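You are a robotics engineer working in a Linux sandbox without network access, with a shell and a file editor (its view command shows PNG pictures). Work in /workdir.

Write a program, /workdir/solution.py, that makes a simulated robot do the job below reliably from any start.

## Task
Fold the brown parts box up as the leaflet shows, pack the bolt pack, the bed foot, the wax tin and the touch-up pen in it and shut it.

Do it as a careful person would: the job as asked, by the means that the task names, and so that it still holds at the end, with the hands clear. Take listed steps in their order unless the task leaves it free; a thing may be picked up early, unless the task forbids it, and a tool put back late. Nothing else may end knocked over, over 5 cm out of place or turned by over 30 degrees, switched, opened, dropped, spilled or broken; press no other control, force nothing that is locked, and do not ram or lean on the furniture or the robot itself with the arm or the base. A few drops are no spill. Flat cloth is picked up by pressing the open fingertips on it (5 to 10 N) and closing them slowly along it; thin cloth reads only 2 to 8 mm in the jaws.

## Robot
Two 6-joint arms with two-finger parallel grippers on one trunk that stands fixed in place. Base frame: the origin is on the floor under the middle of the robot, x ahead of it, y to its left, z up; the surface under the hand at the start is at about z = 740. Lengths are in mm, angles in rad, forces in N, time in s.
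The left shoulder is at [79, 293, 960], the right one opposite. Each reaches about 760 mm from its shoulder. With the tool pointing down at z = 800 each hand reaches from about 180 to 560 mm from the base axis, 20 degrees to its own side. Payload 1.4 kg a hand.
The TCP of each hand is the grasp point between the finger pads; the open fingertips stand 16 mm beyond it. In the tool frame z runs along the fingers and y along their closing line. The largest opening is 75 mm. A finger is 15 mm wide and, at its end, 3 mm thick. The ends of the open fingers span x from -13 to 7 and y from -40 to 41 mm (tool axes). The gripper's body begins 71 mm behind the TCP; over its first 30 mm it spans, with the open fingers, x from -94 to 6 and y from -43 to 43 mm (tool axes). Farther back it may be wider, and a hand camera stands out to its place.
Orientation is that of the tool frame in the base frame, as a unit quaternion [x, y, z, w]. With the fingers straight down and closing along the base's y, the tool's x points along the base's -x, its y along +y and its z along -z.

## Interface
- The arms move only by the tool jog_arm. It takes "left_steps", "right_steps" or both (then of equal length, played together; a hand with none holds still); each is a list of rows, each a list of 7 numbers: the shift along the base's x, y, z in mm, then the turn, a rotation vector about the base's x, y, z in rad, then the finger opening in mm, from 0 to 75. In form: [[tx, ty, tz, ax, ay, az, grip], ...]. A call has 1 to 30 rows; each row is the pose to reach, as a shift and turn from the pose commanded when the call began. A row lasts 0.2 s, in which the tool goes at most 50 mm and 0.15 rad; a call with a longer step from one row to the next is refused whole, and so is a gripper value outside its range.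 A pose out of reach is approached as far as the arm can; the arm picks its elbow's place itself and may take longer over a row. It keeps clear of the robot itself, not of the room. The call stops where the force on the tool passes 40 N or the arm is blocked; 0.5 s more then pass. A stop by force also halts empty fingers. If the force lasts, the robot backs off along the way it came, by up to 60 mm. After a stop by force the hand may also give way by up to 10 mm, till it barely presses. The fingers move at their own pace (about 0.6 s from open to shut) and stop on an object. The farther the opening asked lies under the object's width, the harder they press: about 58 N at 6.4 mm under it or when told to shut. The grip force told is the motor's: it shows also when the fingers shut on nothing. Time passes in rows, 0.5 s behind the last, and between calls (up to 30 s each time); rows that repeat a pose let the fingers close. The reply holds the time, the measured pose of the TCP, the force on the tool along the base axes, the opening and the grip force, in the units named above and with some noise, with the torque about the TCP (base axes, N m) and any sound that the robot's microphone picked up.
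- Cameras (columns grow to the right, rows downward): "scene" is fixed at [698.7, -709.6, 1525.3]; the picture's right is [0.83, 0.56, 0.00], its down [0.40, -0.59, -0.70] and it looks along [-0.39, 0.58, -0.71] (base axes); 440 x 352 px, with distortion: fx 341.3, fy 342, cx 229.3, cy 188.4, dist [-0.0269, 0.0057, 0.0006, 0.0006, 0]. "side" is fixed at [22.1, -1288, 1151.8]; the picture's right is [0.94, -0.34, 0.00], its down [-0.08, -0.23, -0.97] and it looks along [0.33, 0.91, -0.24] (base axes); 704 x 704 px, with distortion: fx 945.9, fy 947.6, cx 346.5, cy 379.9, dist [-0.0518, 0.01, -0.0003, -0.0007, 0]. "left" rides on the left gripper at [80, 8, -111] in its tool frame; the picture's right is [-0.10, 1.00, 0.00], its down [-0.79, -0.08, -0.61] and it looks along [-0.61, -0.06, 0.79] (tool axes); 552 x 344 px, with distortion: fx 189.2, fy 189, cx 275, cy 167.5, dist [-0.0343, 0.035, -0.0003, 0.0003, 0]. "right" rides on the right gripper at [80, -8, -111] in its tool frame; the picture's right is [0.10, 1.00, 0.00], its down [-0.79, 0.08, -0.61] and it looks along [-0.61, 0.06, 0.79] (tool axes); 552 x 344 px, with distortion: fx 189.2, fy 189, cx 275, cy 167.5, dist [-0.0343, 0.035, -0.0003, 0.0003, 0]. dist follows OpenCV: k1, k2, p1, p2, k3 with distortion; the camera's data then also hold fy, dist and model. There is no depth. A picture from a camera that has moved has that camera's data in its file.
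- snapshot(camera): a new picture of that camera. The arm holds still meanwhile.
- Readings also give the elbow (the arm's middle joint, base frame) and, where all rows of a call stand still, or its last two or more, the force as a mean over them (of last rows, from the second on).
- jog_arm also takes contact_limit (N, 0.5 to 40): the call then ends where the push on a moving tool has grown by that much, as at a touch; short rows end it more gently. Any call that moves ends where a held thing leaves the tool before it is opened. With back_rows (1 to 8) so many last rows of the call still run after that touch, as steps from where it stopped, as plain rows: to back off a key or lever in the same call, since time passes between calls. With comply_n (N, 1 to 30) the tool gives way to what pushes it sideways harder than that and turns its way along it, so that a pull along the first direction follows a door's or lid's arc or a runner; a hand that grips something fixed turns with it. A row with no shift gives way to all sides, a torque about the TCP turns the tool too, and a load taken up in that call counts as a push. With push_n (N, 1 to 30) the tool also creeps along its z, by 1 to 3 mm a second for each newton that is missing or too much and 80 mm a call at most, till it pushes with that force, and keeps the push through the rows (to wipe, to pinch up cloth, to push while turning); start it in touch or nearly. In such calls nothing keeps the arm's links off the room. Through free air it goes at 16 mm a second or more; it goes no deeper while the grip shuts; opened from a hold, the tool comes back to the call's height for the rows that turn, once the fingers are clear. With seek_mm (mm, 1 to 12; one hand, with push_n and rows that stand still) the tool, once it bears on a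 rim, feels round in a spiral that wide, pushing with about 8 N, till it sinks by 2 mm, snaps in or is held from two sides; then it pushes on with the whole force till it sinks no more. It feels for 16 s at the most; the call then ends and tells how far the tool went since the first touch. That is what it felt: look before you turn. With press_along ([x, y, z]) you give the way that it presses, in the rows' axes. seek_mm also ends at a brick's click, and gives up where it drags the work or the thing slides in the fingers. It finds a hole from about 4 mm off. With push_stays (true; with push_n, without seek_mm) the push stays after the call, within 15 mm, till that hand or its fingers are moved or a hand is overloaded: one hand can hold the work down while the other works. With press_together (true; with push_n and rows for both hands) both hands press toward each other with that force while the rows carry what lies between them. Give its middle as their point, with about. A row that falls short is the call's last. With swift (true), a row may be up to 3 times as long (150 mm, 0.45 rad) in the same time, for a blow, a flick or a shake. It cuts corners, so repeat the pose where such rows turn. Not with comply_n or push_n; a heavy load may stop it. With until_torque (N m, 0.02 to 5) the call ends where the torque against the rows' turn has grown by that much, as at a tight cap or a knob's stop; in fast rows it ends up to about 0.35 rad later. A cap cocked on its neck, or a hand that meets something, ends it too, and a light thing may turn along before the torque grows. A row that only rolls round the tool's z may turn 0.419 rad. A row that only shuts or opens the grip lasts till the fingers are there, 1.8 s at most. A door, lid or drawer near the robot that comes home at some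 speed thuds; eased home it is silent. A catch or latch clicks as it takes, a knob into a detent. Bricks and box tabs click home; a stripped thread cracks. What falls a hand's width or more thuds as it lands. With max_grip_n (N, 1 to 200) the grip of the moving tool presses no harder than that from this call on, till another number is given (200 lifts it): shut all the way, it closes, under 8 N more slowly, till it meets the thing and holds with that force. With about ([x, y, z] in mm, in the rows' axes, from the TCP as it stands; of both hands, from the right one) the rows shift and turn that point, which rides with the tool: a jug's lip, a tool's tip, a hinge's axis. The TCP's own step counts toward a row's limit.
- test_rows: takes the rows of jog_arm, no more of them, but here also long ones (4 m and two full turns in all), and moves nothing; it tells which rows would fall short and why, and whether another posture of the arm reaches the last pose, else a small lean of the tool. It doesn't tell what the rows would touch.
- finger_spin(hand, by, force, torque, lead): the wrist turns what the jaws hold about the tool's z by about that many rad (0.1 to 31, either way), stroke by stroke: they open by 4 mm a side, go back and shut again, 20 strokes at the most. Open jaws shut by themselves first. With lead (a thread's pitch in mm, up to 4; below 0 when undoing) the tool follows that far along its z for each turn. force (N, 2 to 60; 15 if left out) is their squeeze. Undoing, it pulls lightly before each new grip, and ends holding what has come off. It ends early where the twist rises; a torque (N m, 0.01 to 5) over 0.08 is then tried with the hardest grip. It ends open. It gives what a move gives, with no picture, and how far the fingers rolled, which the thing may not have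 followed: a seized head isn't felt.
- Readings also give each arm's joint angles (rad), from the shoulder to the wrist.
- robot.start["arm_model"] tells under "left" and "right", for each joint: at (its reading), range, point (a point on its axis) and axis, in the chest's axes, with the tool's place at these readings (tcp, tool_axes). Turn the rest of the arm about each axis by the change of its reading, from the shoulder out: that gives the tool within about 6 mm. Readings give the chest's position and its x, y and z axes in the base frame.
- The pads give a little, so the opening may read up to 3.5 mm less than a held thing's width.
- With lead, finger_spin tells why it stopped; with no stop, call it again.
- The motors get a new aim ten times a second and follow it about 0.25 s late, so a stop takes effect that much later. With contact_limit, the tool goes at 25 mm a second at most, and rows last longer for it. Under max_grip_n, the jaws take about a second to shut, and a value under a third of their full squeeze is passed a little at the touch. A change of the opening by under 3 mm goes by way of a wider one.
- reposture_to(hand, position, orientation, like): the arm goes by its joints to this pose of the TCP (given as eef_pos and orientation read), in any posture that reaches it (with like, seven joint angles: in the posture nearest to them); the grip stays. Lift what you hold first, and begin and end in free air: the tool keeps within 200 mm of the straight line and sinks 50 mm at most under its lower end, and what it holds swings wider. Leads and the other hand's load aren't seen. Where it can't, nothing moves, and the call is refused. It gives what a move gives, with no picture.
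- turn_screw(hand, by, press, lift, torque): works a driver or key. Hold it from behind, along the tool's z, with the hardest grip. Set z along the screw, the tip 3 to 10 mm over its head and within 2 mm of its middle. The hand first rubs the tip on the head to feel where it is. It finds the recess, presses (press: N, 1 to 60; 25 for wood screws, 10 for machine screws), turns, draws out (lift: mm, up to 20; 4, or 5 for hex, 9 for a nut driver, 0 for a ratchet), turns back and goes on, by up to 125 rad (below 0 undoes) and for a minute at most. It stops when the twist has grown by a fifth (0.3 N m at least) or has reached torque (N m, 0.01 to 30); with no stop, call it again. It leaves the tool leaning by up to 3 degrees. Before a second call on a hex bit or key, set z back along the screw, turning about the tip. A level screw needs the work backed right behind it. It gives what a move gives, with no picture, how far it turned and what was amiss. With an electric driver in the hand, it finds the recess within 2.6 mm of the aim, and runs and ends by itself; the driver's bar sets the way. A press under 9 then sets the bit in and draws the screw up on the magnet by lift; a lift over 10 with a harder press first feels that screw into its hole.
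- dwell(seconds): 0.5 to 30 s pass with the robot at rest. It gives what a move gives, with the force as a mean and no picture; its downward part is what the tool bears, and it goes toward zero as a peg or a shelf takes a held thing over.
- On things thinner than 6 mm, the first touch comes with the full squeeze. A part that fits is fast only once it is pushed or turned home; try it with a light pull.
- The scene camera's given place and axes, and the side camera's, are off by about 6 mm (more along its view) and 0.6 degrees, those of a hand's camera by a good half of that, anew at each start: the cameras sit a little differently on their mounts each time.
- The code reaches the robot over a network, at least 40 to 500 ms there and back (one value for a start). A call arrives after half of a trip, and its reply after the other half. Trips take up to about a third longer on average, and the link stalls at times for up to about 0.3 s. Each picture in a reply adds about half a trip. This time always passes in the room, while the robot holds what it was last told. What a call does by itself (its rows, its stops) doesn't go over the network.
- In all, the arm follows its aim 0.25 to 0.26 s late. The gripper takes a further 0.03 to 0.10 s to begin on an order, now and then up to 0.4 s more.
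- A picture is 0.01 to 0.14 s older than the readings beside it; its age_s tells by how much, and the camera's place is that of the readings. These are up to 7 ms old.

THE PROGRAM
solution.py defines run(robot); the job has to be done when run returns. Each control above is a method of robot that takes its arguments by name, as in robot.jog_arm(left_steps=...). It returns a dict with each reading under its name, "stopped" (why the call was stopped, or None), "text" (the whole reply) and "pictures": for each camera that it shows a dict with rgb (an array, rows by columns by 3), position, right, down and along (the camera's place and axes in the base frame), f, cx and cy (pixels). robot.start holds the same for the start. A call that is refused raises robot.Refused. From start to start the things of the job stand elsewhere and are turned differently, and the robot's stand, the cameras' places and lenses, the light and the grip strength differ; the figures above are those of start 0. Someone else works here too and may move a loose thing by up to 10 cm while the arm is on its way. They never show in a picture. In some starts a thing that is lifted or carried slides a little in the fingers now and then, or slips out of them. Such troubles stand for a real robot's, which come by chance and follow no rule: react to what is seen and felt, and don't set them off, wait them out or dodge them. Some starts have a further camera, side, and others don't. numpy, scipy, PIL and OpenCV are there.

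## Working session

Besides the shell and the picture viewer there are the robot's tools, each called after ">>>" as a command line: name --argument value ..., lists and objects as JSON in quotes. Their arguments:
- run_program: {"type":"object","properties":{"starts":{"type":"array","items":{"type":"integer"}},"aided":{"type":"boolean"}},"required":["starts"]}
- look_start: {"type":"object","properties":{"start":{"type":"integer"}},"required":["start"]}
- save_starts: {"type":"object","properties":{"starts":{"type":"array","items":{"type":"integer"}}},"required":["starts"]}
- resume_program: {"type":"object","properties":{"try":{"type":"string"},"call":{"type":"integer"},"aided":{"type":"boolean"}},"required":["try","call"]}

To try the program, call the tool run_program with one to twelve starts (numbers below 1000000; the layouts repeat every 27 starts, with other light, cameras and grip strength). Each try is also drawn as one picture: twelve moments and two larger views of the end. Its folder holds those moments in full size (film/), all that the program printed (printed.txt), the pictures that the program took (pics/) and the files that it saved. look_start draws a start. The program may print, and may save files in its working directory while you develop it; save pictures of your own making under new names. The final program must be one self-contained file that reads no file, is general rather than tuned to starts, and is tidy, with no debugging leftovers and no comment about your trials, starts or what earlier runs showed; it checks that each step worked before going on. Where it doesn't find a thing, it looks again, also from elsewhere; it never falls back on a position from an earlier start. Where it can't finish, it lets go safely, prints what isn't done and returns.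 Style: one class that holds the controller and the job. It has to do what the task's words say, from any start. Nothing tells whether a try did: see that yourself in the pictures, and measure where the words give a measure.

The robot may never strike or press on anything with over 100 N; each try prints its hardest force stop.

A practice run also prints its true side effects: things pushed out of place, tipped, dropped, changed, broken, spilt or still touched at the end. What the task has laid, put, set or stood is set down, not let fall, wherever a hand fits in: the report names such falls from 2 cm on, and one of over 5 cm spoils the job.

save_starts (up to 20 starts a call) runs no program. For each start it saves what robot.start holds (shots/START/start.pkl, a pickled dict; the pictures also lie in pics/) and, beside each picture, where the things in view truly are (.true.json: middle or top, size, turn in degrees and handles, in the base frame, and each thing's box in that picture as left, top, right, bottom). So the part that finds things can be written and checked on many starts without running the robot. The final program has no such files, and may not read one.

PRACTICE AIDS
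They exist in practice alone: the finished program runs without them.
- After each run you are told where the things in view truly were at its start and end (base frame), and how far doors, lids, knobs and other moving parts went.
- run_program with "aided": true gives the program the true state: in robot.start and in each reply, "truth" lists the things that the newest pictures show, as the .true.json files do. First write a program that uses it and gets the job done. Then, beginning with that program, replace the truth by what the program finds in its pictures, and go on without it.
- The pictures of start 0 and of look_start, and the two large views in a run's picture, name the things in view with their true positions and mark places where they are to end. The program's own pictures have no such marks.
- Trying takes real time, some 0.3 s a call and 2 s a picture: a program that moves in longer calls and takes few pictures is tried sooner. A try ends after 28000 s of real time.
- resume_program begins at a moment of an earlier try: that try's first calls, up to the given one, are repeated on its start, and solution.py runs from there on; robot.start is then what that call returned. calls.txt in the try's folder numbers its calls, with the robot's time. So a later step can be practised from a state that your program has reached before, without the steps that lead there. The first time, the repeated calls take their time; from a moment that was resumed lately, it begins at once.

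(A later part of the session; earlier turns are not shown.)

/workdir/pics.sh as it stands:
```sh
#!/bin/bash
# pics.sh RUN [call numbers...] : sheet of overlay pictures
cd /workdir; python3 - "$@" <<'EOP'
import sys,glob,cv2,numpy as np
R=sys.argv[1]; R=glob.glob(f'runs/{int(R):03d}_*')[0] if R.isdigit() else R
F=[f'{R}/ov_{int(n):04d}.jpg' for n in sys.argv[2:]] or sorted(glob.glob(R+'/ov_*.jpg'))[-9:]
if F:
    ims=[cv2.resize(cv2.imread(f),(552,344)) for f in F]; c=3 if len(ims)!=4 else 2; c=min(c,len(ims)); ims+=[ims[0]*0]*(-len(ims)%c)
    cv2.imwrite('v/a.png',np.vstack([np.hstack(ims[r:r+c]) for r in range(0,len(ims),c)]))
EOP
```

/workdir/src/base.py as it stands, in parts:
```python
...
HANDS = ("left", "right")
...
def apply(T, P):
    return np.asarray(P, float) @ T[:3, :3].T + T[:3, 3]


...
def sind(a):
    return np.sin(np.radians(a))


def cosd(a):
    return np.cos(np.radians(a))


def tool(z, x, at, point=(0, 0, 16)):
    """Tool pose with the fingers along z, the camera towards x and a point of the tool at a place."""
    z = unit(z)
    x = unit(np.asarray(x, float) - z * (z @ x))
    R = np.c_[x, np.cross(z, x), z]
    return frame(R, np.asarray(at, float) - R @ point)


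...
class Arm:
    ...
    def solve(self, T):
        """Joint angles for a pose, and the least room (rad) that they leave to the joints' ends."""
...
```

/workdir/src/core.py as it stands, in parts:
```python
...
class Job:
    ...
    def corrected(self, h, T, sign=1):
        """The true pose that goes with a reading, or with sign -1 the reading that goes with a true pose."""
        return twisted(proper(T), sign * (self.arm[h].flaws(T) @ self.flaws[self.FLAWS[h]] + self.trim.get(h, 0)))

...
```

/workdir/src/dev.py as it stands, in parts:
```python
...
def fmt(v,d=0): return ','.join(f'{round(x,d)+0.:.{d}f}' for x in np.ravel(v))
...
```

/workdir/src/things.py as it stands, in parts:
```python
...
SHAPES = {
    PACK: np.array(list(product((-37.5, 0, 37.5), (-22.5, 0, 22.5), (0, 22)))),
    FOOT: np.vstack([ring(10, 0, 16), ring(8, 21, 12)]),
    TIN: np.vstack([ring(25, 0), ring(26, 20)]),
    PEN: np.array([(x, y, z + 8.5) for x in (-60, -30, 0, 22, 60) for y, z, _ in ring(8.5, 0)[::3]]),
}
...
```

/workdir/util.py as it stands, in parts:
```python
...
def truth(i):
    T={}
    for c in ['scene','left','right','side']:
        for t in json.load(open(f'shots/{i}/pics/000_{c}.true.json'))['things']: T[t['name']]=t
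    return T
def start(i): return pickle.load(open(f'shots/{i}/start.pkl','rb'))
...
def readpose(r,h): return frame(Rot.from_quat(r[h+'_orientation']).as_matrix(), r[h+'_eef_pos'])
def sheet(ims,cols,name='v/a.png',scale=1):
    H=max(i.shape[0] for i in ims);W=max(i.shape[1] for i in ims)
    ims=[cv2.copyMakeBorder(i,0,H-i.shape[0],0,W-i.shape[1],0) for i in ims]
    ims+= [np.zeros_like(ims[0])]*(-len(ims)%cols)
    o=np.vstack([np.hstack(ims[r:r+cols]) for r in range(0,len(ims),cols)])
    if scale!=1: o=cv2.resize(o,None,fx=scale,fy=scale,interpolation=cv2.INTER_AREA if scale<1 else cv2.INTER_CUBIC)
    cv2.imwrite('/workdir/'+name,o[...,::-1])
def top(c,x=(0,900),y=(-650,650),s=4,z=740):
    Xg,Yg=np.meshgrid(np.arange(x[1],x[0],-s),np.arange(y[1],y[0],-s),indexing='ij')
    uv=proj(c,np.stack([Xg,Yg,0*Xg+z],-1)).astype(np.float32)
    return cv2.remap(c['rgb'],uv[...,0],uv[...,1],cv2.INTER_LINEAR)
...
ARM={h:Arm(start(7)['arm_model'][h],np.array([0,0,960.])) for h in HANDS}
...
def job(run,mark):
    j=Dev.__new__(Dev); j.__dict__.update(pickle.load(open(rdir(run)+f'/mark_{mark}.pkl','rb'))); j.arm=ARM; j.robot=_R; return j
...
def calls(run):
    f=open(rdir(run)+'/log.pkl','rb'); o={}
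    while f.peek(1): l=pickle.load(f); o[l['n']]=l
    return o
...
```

```bash
cd /workdir && cat util.py | head -70; grep -v '^con\|^stance' runs/073_start55/log.txt | head -12 | cut -c1-200; grep -v '^con\|^stance' runs/073_start58/log.txt | cut -c1-200; ./pics.sh runs/073_start55 97 98 99 100
```

```text
import numpy as np, cv2, json, pickle
def proj(c,P):
    P=np.asarray(P,float); d=P-np.asarray(c['position'])
    z=d@np.asarray(c['along']); x=d@np.asarray(c['right'])/z; y=d@np.asarray(c['down'])/z
    k1,k2,p1,p2,k3=c.get('dist',[0]*5); r2=x*x+y*y; f=1+k1*r2+k2*r2*r2+k3*r2**3
    xd=x*f+2*p1*x*y+p2*(r2+2*x*x); yd=y*f+p1*(r2+2*y*y)+2*p2*x*y
    u=c['f']*xd+c['cx']; v=c.get('fy',c['f'])*yd+c['cy']
    u=np.where(z>1,u,-1e4)
    return np.stack([u,v],-1)
def truth(i):
    T={}
    for c in ['scene','left','right','side']:
        for t in json.load(open(f'shots/{i}/pics/000_{c}.true.json'))['things']: T[t['name']]=t
    return T
def start(i): return pickle.load(open(f'shots/{i}/start.pkl','rb'))
def boxframe(T):
    b=T['brown parts box']; c=np.array(b['centre'],float)
    ref={'lid flap':(0,351.7),'lid':(0,239.2),'inner wall':(0,-179.5),'wall top':(0,-151.2),'front wall':(0,-122.1),'back wall':(0,122.3),'left side':(-117.3,0),'right side':(117.3,0),'left lid wing':(-107.2,242.6),'right lid wing':(107.2,242.6),'left front ear':(-117,-122.5),'right front ear':(117,-122.5),'left back ear':(-117,121.7),'right back ear':(117,121.7)}
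    A=[(0,0)];B=[c[:2]]
    for n,p in ref.items():
        if 'brown parts box '+n in T: A.append(p);B.append(T['brown parts box '+n]['centre'][:2])
    A=np.array(A,float);B=np.array(B,float);a=A-A.mean(0);bb=B-B.mean(0)
    th=np.arctan2((a[:,0]*bb[:,1]-a[:,1]*bb[:,0]).sum(),(a*bb).sum())
    R=np.array([[np.cos(th),-np.sin(th),0],[np.sin(th),np.cos(th),0],[0,0,1]])
    o=np.r_[B.mean(0)-R[:2,:2]@A.mean(0),740]
    return o,R
import sys,glob
exec(open('/workdir/src/base.py').read())
def loadrun(R):
    if isinstance(R,int): R=glob.glob(f'/workdir/runs/{R:03d}_*')[0]
    d=pickle.load(open(R+'/log.pkl','rb'))
    snaps=[l for l in d['log'] if l['kind']=='snap']
    files=sorted([f for f in glob.glob(R+'/pics/*.png')],key=lambda f:int(f.split('/')[-1].split('_')[0]))[-len(snaps):] if snaps else []
    for l,f in zip(snaps,files):
        assert f.endswith(l['cam']+'.png'),(f,l['cam'])
        l['pic']['rgb']=cv2.imread(f)[...,::-1].copy(); l['file']=f
    d['snaps']=snaps
    return d
def readpose(r,h): return frame(Rot.from_quat(r[h+'_orientation']).as_matrix(), r[h+'_eef_pos'])
def sheet(ims,cols,name='v/a.png',scale=1):
    H=max(i.shape[0] for i in ims);W=max(i.shape[1] for i in ims)
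    ims=[cv2.copyMakeBorder(i,0,H-i.shape[0],0,W-i.shape[1],0) for i in ims]
    ims+= [np.zeros_like(ims[0])]*(-len(ims)%cols)
    o=np.vstack([np.hstack(ims[r:r+cols]) for r in range(0,len(ims),cols)])
    if scale!=1: o=cv2.resize(o,None,fx=scale,fy=scale,interpolation=cv2.INTER_AREA if scale<1 else cv2.INTER_CUBIC)
    cv2.imwrite('/workdir/'+name,o[...,::-1])
def top(c,x=(0,900),y=(-650,650),s=4,z=740):
    Xg,Yg=np.meshgrid(np.arange(x[1],x[0],-s),np.arange(y[1],y[0],-s),indexing='ij')
    uv=proj(c,np.stack([Xg,Yg,0*Xg+z],-1)).astype(np.float32)
    return cv2.remap(c['rgb'],uv[...,0],uv[...,1],cv2.INTER_LINEAR)
exec(''.join(open(f).read() for f in ['/workdir/src/view.py','/workdir/src/box.py','/workdir/src/things.py','/workdir/src/core.py']+sorted(glob.glob('/workdir/src/s?_*.py'))+['/workdir/src/dev.py']))
ARM={h:Arm(start(7)['arm_model'][h],np.array([0,0,960.])) for h in HANDS}
np.set_printoptions(suppress=True,precision=2,linewidth=200,legacy='1.25')
class _R:
    pr=staticmethod(print)
def job(run,mark):
    j=Dev.__new__(Dev); j.__dict__.update(pickle.load(open(rdir(run)+f'/mark_{mark}.pkl','rb'))); j.arm=ARM; j.robot=_R; return j
def rdir(run): return glob.glob(f'/workdir/runs/{run:03d}_*')[0] if isinstance(run,int) else '/workdir/runs/%03d_start%s'%tuple(map(int,run.split('.')))
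def calls(run):
    f=open(rdir(run)+'/log.pkl','rb'); o={}
    while f.peek(1): l=pickle.load(f); o[l['n']]=l
    return o
def obs(f):
    d=pickle.load(open(f,'rb')); j=Dev.__new__(Dev); j.__dict__.update(d['state']); j.arm=ARM; j.robot=_R; V=[]
    for x in d['views']:
        v=View(dict(rgb=cv2.imread(picfiles(f.rsplit('/',1)[0])[x['n']])[...,::-1],right=X,down=Y,along=Z,position=X,f=1,cx=0,cy=0)); v.__dict__.update(x); v.hidden=255*np.unpackbits(x['hidden']).reshape(v.rgb.shape[:2]); V.append(v)
    return j,V,d
def trace(j,run,h,ns):
    C=calls(run)
    for n in ns:
edge 238.0 wall 628.0 leaflet 708,50 ['405,-90', '405,-90', '395,-15', '400,-175', '385,-25'] [('bolt pack', 'err 1,-5,2 z751'), ('bed foot', 'err 0,-8,-3 z751'), ('wax tin', 'err 2,-6,-10 z750'), ('t
== putting the bolt pack aside #0 M26 t=65 real=89 cpu=16
item bolt pack 496,-386 err 1,-5,2 z751
close bolt pack 1,-6,-1 err 0,1,1 z751
== putting the touch-up pen aside #0 M53 t=124 real=147 cpu=25
item touch-up pen 389,363 err 1,-3,-1 z749
close touch-up pen -4,-1,2 err 5,-2,1 z749
== sliding the box #0 M81 t=158 real=180 cpu=29
100 obs 0.89 box 430,-87,19 mv 25,3,4 err 4,-1,-1,-1
== sliding the box #1 M96 t=188 real=206 cpu=29
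114 obs 0.89 box 428,-88,18 mv 23,2,3 err 4,-1,-1,0
== sliding the box #2 M110 t=208 real=224 cpu=30
edge 293.0 wall 628.0 leaflet 756,50 ['405,-90', '405,-90', '395,-15', '400,-175', '385,-25'] [('bolt pack', 'err -3,1,0 z751'), ('bed foot', 'err -4,-3,1 z751'), ('wax tin', 'err -5,-2,1 z750'), ('to
== putting the bolt pack aside #0 M26 t=57 real=87 cpu=17
item bolt pack 364,-355 err -3,1,0 z751
close bolt pack -4,0,0 err 1,0,-0 z751
== putting the touch-up pen aside #0 M56 t=104 real=137 cpu=24
item touch-up pen 530,303 err -5,-2,1 z749
close touch-up pen -4,2,0 err 0,-4,1 z749
== sliding the box #0 M84 t=134 real=170 cpu=31
102 obs 0.87 box 436,-86,22 mv 31,4,7 err 0,2,0,0
== sliding the box #1 M98 t=154 real=189 cpu=31
116 obs 0.88 box 433,-87,21 mv 28,3,6 err 0,2,0,0
== sliding the box #2 M112 t=168 real=203 cpu=32
130 obs 0.88 box 432,-87,21 mv 27,3,6 err 0,2,-1,0
== sliding the box #3 M126 t=184 real=217 cpu=33
144 obs 0.87 box 430,-88,20 mv 25,2,5 err 0,2,0,-1
== sliding the box #4 M140 t=198 real=231 cpu=33
159 obs 0.88 box 429,-88,20 mv 24,2,5 err -1,2,0,0
== sliding the box #5 M155 t=213 real=245 cpu=34
173 obs 0.87 box 427,-88,20 mv 22,2,5 err 0,1,0,0
GAVE UP Unfinished('sliding the box')
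```

View /workdir/v/a.png

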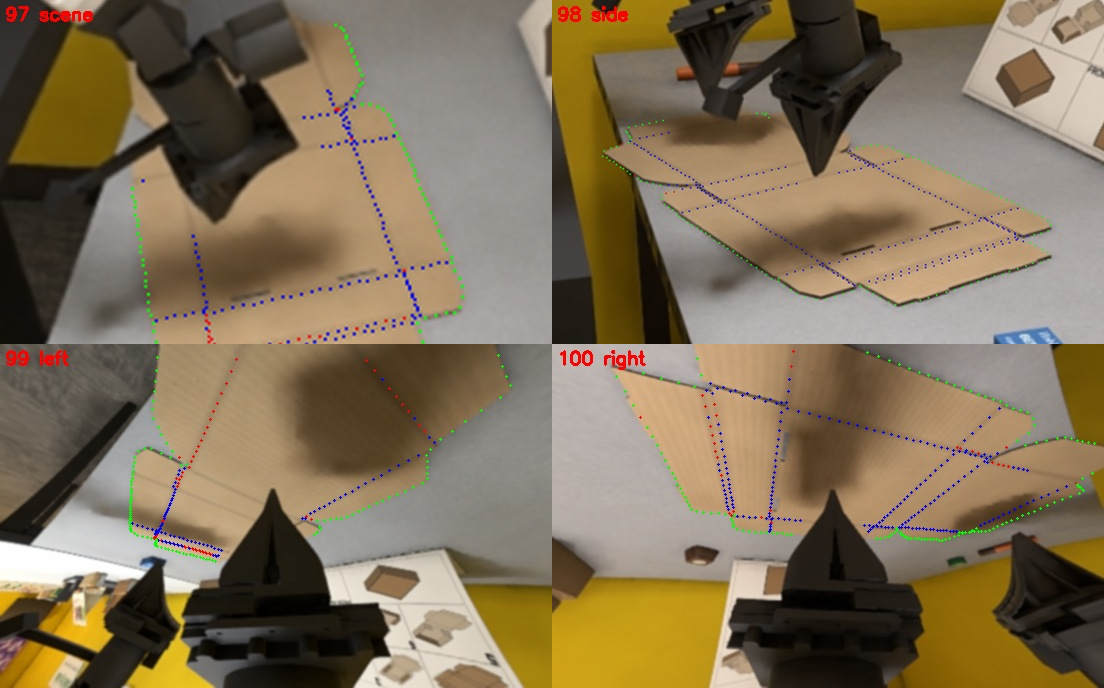

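```bash
cd /workdir && sed -n 70,100p util.py; cat > t26.py <<'E'
from util import *
import sys
run=sys.argv[1]; m=int(sys.argv[2]); j=job(run,m); C=calls(run)
for n in range(m+1,m+16):
    if n in C and C[n]['name']=='jog_arm':
        r=C[n]['r']; o=f'{n} rows {len(C[n]["kw"]["left_steps"])}'
        for h in HANDS:
            o+=f' | {h[0]} cmd {fmt(C[n]["kw"][h+"_steps"][-1][:3])} tip {fmt(apply(j.corrected(h,readpose(r,h)),(0,0,16)))} F {fmt(r[h+"_wrist_force"])}'
        print(o)
E
python3 t26.py 73.55 96; python3 t26.py 73.58 98
```

```text
    for n in ns:
        if C[n]['name']!='jog_arm': continue
        j.reply=C[n]['r']; T=inv(j.box)@j.at(h); b=ARM[h].balls(j.at(h),j.opening(h)); bulk=b[b[:,3]>5]; m=j.maps()
        g=min((panel_gap(bulk,m[k],k).min(),k) for k in PANELS)
        print(n,len(C[n]['kw'][h+'_steps']),'last',fmt(C[n]['kw'][h+'_steps'][-1][:3]),fmt(np.degrees(C[n]['kw'][h+'_steps'][-1][3:6])),'tip',fmt(apply(T,(0,0,16))),'z',fmt(T[:3,2],2),'x',fmt(T[:3,0],2),'F',fmt(j.reply[h+'_wrist_force']),'gap',f'{g[0]:.0f}',g[1])

import functools,glob
@functools.cache
def picfiles(d):
    ns=[]; f=open(d+'/log.pkl','rb')
    try:
        while 1:
            c=pickle.load(f)
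            if c['name']=='snapshot': ns.append(c['n'])
    except EOFError: pass
    P=sorted((int(p.split('/')[-1].split('_')[0]),p) for p in glob.glob(d+'/pics/*.png')); P=[p for n,p in P if n]
    assert len(P)==len(ns),(len(P),len(ns))
    return dict(zip(ns,P))
def view_at(run,n):
    """job (state of the last mark before n) and view of snapshot n"""
    d='runs/%03d_start%d'%tuple(map(int,run.split('.'))); C=calls(run); m=max(k for k in (int(f.split('_')[-1][:-4]) for f in glob.glob(d+'/mark_*')) if k<n)
    j=job(run,m); j.trim={}; j.reply=[C[k]['r'] for k in range(n-40,n) if k in C and C[k]['name']!='snapshot'][-1]; p=picfiles(d)[n]; cam=C[n]['kw']['camera']
    pic=json.load(open(p[:-4]+'.json')); pic['rgb']=cv2.imread(p)[...,::-1]
    class R:
        truth={}; pr=print
        def snapshot(camera): return dict(pictures={cam:pic})
    R.n=n; j.robot=R
    return j,j.look(cam)[0]
101 rows 4 | l cmd 0,0,0 tip 331,138,805 F -1,0,-2 | r cmd 39,14,-4 tip 423,-141,807 F -6,-2,-2
103 rows 1 | l cmd 12,4,0 tip 344,141,809 F -6,0,0 | r cmd 0,0,0 tip 424,-141,808 F -3,-1,0
105 rows 4 | l cmd 17,-17,-60 tip 359,125,750 F -1,1,2 | r cmd 16,18,-62 tip 439,-125,747 F -6,-2,2
106 rows 7 | l cmd -19,12,-21 tip 357,127,745 F -4,2,11 | r cmd -22,-11,-28 tip 437,-127,740 F 0,0,11
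107 rows 11 | l cmd -23,6,-4 tip 356,127,745 F 2,1,12 | r cmd -57,-13,-2 tip 419,-130,741 F 5,1,6
108 rows 4 | l cmd -4,2,0 tip 355,127,745 F 2,1,10 | r cmd -17,-4,0 tip 404,-133,740 F 6,1,6
109 rows 4 | l cmd 40,-18,24 tip 357,126,747 F -1,0,-1 | r cmd 59,20,27 tip 406,-133,742 F -2,-1,1
110 rows 4 | l cmd -15,17,61 tip 340,142,806 F 2,-2,-3 | r cmd -13,-17,63 tip 390,-149,801 F -1,0,-2
103 rows 4 | l cmd 0,0,0 tip 335,142,806 F 0,-1,-2 | r cmd 47,10,-3 tip 435,-142,807 F -3,0,-2
105 rows 1 | l cmd 3,-3,1 tip 338,139,810 F -1,2,-4 | r cmd 0,0,0 tip 435,-142,807 F -3,0,0
107 rows 4 | l cmd 18,-18,-60 tip 358,122,752 F -3,2,2 | r cmd 17,17,-60 tip 453,-126,747 F -4,-1,1
108 rows 7 | l cmd -18,13,-21 tip 352,125,744 F 0,1,10 | r cmd -22,-11,-27 tip 450,-128,741 F -1,-1,7
109 rows 11 | l cmd -5,14,-3 tip 352,127,744 F 0,0,10 | r cmd -65,-15,0 tip 422,-133,741 F 5,1,6
110 rows 3 | l cmd 1,3,0 tip 352,128,744 F 0,-3,10 | r cmd -14,-3,0 tip 409,-135,741 F 5,1,6
111 rows 4 | l cmd 19,-23,20 tip 353,126,746 F 1,0,-1 | r cmd 58,18,24 tip 411,-134,742 F 5,1,-1
112 rows 4 | l cmd -12,16,63 tip 342,142,807 F 2,-1,-2 | r cmd -13,-16,65 tip 393,-150,803 F 0,1,-1
```

```bash
cd /workdir && grep -A22 'packing the bolt pack #0' runs/073_start89/log.txt | cut -c1-170; python3 - <<'E'
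from util import *
for i in range(27):
    T=truth(i); o=''
    for n,t in T.items():
        if not n.startswith('brown') and (n in SHAPES and np.hypot(t['centre'][0]-79,abs(t['centre'][1])-293)>540):
            o+=f" {n[:8]} {fmt(t['centre'][:2])} r{np.hypot(t['centre'][0]-79,abs(t['centre'][1])-293):.0f};"
    print(i,o)
print({n:(t.get('centre'),t.get('size')) for n,t in truth(8).items() if not n.startswith('brown')})
E
```

```text
== packing the bolt pack #0 M840 t=1432 real=1632 cpu=70
848 obs 0.87 box 409,-17,2 mv 0,2,0 err 2,-2,0,0 top=88(76) inner=92(103) be-=98(90)
item bolt pack 773,-346 err 3,-5,1 z751
stance right 11 z 0.8,-0.2,-0.6 cam 0.1,1.0,-0.2
close bolt pack -1,-7,-1 err 5,3,-1 z751
865 drawn r tip 130,-328,-1 g 0.0/40 | dB 3,-2,0,0 back=45 be+=86 flap=87 lid=35 w+=87
item bolt pack 773,-346 err 3,-5,1 z751
stance right 11 z 0.8,-0.2,-0.6 cam 0.1,1.0,-0.2
close bolt pack 0,-7,0 err 4,3,1 z751
878 drawn r tip 130,-328,-1 g 0.1/36 | dB 2,-2,0,0 
item bolt pack 773,-346 err 3,-5,1 z751
stance right 11 z 0.8,-0.2,-0.6 cam 0.1,1.0,-0.2
close bolt pack -1,-7,0 err 4,3,1 z751
891 drawn r tip 130,-327,-1 g 0.0/39 | dB 2,-2,0,0 
item bolt pack 773,-346 err 3,-5,1 z751
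stance right 11 z 0.8,-0.2,-0.6 cam 0.1,1.0,-0.2
close bolt pack 1,-8,0 err 3,3,1 z751
904 drawn r tip 131,-328,-1 g 0.0/41 | dB 2,-2,0,0 
packing the bolt pack: the bolt pack cannot be grasped
909 obs 0.87 box 409,-18,3 mv 0,0,1 err 2,-2,0,-1 top=88(76) inner=92(103) back=54(45) lid=25(35) flap=94(87) be-=99(90)
== packing the bolt pack #1 M905 t=1530 real=1695 cpu=72
913 obs 0.88 box 408,-17,3 mv 0,0,0 err 3,-2,0,-1 top=88(76) inner=92(103) back=55(45) lid=24(35) flap=94(87) be-=99(90)
item bolt pack 773,-346 err 3,-5,1 z751
0 
1  bed foot 743,-221 r668;
2 
3 
4  bed foot 636,-308 r557; wax tin 659,95 r613;
5 
6 
7  bolt pac 777,-364 r702;
8  bolt pac 776,-351 r699; wax tin 696,442 r635;
9  bolt pac 678,-277 r599;
10  bed foot 763,-470 r707;
11  bolt pac 715,-306 r636;
12 
13 
14  bolt pac 653,-380 r581;
15  bolt pac 629,-333 r551;
16 
17 
18  bolt pac 665,-348 r589;
19 
20  bolt pac 640,-359 r565;
21 
22 
23  wax tin 778,403 r708;
24  bolt pac 646,-363 r571; wax tin 628,372 r555;
25  bolt pac 634,-533 r605;
26  bolt pac 659,-207 r586;
{'bolt pack': ([776.0, -351.0, 751.0], [75.0, 45.0, 22.0]), 'bed foot': ([409.0, -373.0, 751.0], [52.0, 52.0, 23.0]), 'wax tin': ([696.0, 442.0, 750.0], [52.0, 52.0, 20.0]), 'touch-up pen': ([588.0, 345.0, 749.0], [18.0, 17.0, 120.0])}
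```

```bash
cd /workdir && cat > t27.py <<'E'
from util import *
import sys
for run,name in (('73.61','bolt pack'),('73.64','bed foot'),('73.89','bolt pack')):
    C=calls(run); last=None; hand=None
    for n,c in C.items():
        if c['name']!='snapshot': hand=c['r']
        for t in c['r'].get('truth') or []:
            if t['name']==name:
                p=np.r_[t['centre'],t['yaw']]
                if last is None or abs(p-last).max()>3: print(run,n,c['name'],fmt(p),'prev seen',last is not None and seen,'hand',hand and fmt(hand['right_eef_pos'])); last=p
                seen=n
A=ARM['right']
print(A.range, A.point)
for cam in ('side','up','down'):
  o=cam
  for p in (10,15,20,25,30,35,40,45,50,55,60,70):
    z=np.array([cosd(p),0,-sind(p)]); best=0
    for r in range(500,850,2):
        T=tool(z,{'side':Y,'up':Z,'down':-Z}[cam],(79+r,-293,748))
        if A.solve(T)[1]>0.02: best=r
    o+=f' {p}:{best}'
  print(o)
E
python3 t27.py; ls runs/073_start61; cat runs/073_start61/*.txt | grep -i -m5 'someone\|moved by'
```

```text
73.61 1 snapshot 777,-364,751,168 prev seen False hand None
73.61 690 jog_arm 844,-356,751,164 prev seen 689 hand 732,-351,788
73.61 691 snapshot 863,-353,751,165 prev seen 690 hand 732,-351,788
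73.61 692 jog_arm 876,-351,751,166 prev seen 691 hand 732,-352,788
73.64 1 snapshot 763,-470,751,-43 prev seen False hand None
73.64 757 jog_arm 783,-474,751,-37 prev seen 756 hand 747,-479,784
73.64 758 jog_arm 787,-475,751,-35 prev seen 757 hand 750,-480,785
73.89 1 snapshot 776,-351,751,103 prev seen False hand None
[[-2.58  3.02]
 [-1.54  2.06]
 [ 0.03  3.05]
 [-1.54  1.54]
 [ 0.03  3.11]
 [-2.06  2.06]] [[  60.   -300.    919.1 ]
 [  80.01 -299.94  960.  ]
 [  79.99 -299.93 1223.97]
 [ 325.06 -299.95 1283.99]
 [ 399.01 -300.04 1283.95]
 [ 434.37 -299.99 1283.95]]
side 10:738 15:740 20:738 25:734 30:728 35:718 40:708 45:694 50:678 55:660 60:642 70:600
up 10:0 15:0 20:0 25:0 30:0 35:0 40:0 45:0 50:0 55:0 60:0 70:0
down 10:744 15:740 20:734 25:724 30:712 35:698 40:682 45:664 50:646 55:624 60:604 70:558
calls.txt
film
film.png
log.pkl
log.txt
mark_0.pkl
mark_101.pkl
mark_116.pkl
mark_132.pkl
mark_148.pkl
mark_183.pkl
mark_198.pkl
mark_212.pkl
mark_226.pkl
mark_26.pkl
mark_260.pkl
mark_278.pkl
mark_324.pkl
mark_370.pkl
mark_388.pkl
mark_425.pkl
mark_440.pkl
mark_493.pkl
mark_508.pkl
mark_525.pkl
mark_557.pkl
mark_56.pkl
mark_591.pkl
mark_627.pkl
mark_645.pkl
mark_673.pkl
mark_693.pkl
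mark_84.pkl
obs_0105.pkl
obs_0120.pkl
obs_0136.pkl
obs_0152.pkl
obs_0165.pkl
obs_0187.pkl
obs_0202.pkl
obs_0216.pkl
obs_0230.pkl
obs_0244.pkl
obs_0264.pkl
obs_0282.pkl
obs_0291.pkl
obs_0310.pkl
obs_0328.pkl
obs_0337.pkl
obs_0357.pkl
obs_0374.pkl
obs_0392.pkl
obs_0404.pkl
obs_0429.pkl
obs_0444.pkl
obs_0497.pkl
obs_0512.pkl
obs_0529.pkl
obs_0541.pkl
obs_0561.pkl
obs_0575.pkl
obs_0595.pkl
obs_0611.pkl
obs_0631.pkl
obs_0649.pkl
obs_0677.pkl
obs_0681.pkl
obs_0697.pkl
obs_0701.pkl
obs_0713.pkl
obs_0717.pkl
obs_0729.pkl
obs_0733.pkl
obs_0745.pkl
obs_0749.pkl
obs_0761.pkl
obs_0765.pkl
obs_0777.pkl
obs_0781.pkl
obs_0793.pkl
obs_0797.pkl
obs_0809.pkl
ov_0102.jpg
ov_0103.jpg
ov_0104.jpg
ov_0105.jpg
ov_0117.jpg
ov_0118.jpg
ov_0119.jpg
ov_0120.jpg
ov_0133.jpg
ov_0134.jpg
ov_0135.jpg
ov_0136.jpg
ov_0149.jpg
ov_0150.jpg
ov_0151.jpg
ov_0152.jpg
ov_0162.jpg
ov_0163.jpg
ov_0164.jpg
ov_0165.jpg
ov_0184.jpg
ov_0185.jpg
ov_0186.jpg
ov_0187.jpg
ov_0199.jpg
ov_0200.jpg
ov_0201.jpg
ov_0202.jpg
ov_0213.jpg
ov_0214.jpg
ov_0215.jpg
ov_0216.jpg
ov_0227.jpg
ov_0228.jpg
ov_0229.jpg
ov_0230.jpg
ov_0241.jpg
ov_0242.jpg
ov_0243.jpg
ov_0244.jpg
ov_0261.jpg
ov_0262.jpg
ov_0263.jpg
ov_0264.jpg
ov_0279.jpg
ov_0280.jpg
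ov_0281.jpg
ov_0282.jpg
ov_0288.jpg
ov_0289.jpg
ov_0290.jpg
ov_0291.jpg
ov_0303.jpg
ov_0307.jpg
ov_0308.jpg
ov_0309.jpg
ov_0310.jpg
ov_0320.jpg
ov_0325.jpg
ov_0326.jpg
ov_0327.jpg
ov_0328.jpg
ov_0334.jpg
ov_0335.jpg
ov_0336.jpg
ov_0337.jpg
ov_0350.jpg
ov_0354.jpg
ov_0355.jpg
ov_0356.jpg
ov_0357.jpg
ov_0366.jpg
ov_0371.jpg
ov_0372.jpg
ov_0373.jpg
ov_0374.jpg
ov_0389.jpg
ov_0390.jpg
ov_0391.jpg
ov_0392.jpg
ov_0401.jpg
ov_0402.jpg
ov_0403.jpg
ov_0404.jpg
ov_0426.jpg
ov_0427.jpg
ov_0428.jpg
ov_0429.jpg
ov_0441.jpg
ov_0442.jpg
ov_0443.jpg
ov_0444.jpg
ov_0454.jpg
ov_0456.jpg
ov_0460.jpg
ov_0462.jpg
ov_0464.jpg
ov_0466.jpg
ov_0470.jpg
ov_0474.jpg
ov_0478.jpg
ov_0480.jpg
ov_0482.jpg
ov_0484.jpg
ov_0494.jpg
ov_0495.jpg
ov_0496.jpg
ov_0497.jpg
ov_0509.jpg
ov_0510.jpg
ov_0511.jpg
ov_0512.jpg
ov_0526.jpg
ov_0527.jpg
ov_0528.jpg
ov_0529.jpg
ov_0538.jpg
ov_0539.jpg
ov_0540.jpg
ov_0541.jpg
ov_0558.jpg
ov_0559.jpg
ov_0560.jpg
ov_0561.jpg
ov_0572.jpg
ov_0573.jpg
ov_0574.jpg
ov_0575.jpg
ov_0592.jpg
ov_0593.jpg
ov_0594.jpg
ov_0595.jpg
ov_0608.jpg
ov_0609.jpg
ov_0610.jpg
ov_0611.jpg
ov_0628.jpg
ov_0629.jpg
ov_0630.jpg
ov_0631.jpg
ov_0646.jpg
ov_0647.jpg
ov_0648.jpg
ov_0649.jpg
ov_0669.jpg
ov_0674.jpg
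ov_0675.jpg
ov_0676.jpg
ov_0677.jpg
ov_0678.jpg
ov_0679.jpg
ov_0680.jpg
ov_0681.jpg
ov_0694.jpg
ov_0695.jpg
ov_0696.jpg
ov_0697.jpg
ov_0698.jpg
ov_0699.jpg
ov_0700.jpg
ov_0701.jpg
ov_0710.jpg
ov_0711.jpg
ov_0712.jpg
ov_0713.jpg
ov_0714.jpg
ov_0715.jpg
ov_0716.jpg
ov_0717.jpg
ov_0726.jpg
ov_0727.jpg
ov_0728.jpg
ov_0729.jpg
ov_0730.jpg
ov_0731.jpg
ov_0732.jpg
ov_0733.jpg
ov_0742.jpg
ov_0743.jpg
ov_0744.jpg
ov_0745.jpg
ov_0746.jpg
ov_0747.jpg
ov_0748.jpg
ov_0749.jpg
ov_0758.jpg
ov_0759.jpg
ov_0760.jpg
ov_0761.jpg
ov_0762.jpg
ov_0763.jpg
ov_0764.jpg
ov_0765.jpg
ov_0774.jpg
ov_0775.jpg
ov_0776.jpg
ov_0777.jpg
ov_0778.jpg
ov_0779.jpg
ov_0780.jpg
ov_0781.jpg
ov_0790.jpg
ov_0791.jpg
ov_0792.jpg
ov_0793.jpg
ov_0794.jpg
ov_0795.jpg
ov_0796.jpg
ov_0797.jpg
ov_0806.jpg
ov_0807.jpg
ov_0808.jpg
ov_0809.jpg
pics
printed.txt
solution.py
```

```bash
cd /workdir && cat > t28.py <<'E'
from util import *
for run,ns in (('73.89',range(936,943)),('73.64',range(727,733))):
  C=calls(run)
  for n in ns:
    c=C[n]
    if c['name']=='jog_arm': print(run,n,len(c['kw']['right_steps']),fmt(c['kw']['right_steps'][-1][:3]),fmt(c['r']['right_eef_pos']),fmt(c['r']['right_wrist_force']),fmt(c['r']['right_joint angles'],2),c['r']['stopped'])
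E
python3 t28.py; python3 - <<'E'
import sys; sys.path.insert(0,'/workdir')
from util import *
ims=[]
for i in (1,7,8,10,11,23,25,26):
    s=start(i); im=top(s['pictures']['scene'],x=(150,1050),y=(-750,750),s=4).copy(); T=truth(i)
    for n in SHAPES:
        c=T[n]['centre']; cv2.circle(im,(int((750-c[1])/4),int((1050-c[0])/4)),10,(255,0,0),1)
    for y in (293,-293): cv2.circle(im,(int((750-y)/4),int((1050-79)/4)),735//4,(0,0,255),1)
    ims.append(cv2.putText(im,str(i),(5,20),0,.6,(255,0,0),2))
sheet(ims,3)
E
```

```text
73.89 936 19 205,-1,11 722,-332,815 -6,0,1 -0.09,1.06,0.00,1.26,-0.12,1.66,1.40 None
73.89 938 3 7,-9,-6 731,-337,810 -4,0,2 -0.10,1.11,0.00,1.19,-0.10,1.66,1.39 None
73.89 939 2 30,-6,-12 761,-344,796 -12,2,2 -0.10,1.29,0.00,0.88,0.04,1.66,1.39 None
73.89 940 1 0,-1,-2 762,-345,794 -7,1,2 -0.10,1.30,0.00,0.86,0.05,1.66,1.39 None
73.89 941 30 -158,9,-52 728,-340,770 4,-1,-1 -0.11,1.20,0.00,1.17,-0.13,1.65,1.38 stopped in row 16 (right hand): the force on the tool passed its limit at 40 N (the readings are from after the stop); the commanded pose is now the measured one
73.89 942 2 0,0,0 725,-340,766 0,0,1 -0.11,1.20,0.00,1.17,-0.12,1.65,1.38 None
73.64 727 11 27,-180,-11 708,-467,813 -8,4,2 -0.35,1.13,0.00,1.16,-0.05,1.42,1.57 None
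73.64 729 4 16,-12,-7 726,-479,809 -3,2,0 -0.36,1.24,0.00,0.97,0.02,1.42,1.57 None
73.64 730 2 29,-6,-14 760,-489,811 -10,4,3 -0.36,1.48,0.00,0.50,0.21,1.42,1.57 None
73.64 731 30 -152,38,-52 710,-474,767 3,1,0 -0.36,1.27,0.00,1.06,-0.06,1.41,1.57 stopped in row 18 (right hand): the force on the tool passed its limit at 40 N (the readings are from after the stop); the commanded pose is now the measured one
73.64 732 2 0,0,0 710,-473,767 6,-2,1 -0.36,1.26,0.00,1.06,-0.06,1.41,1.57 None
```

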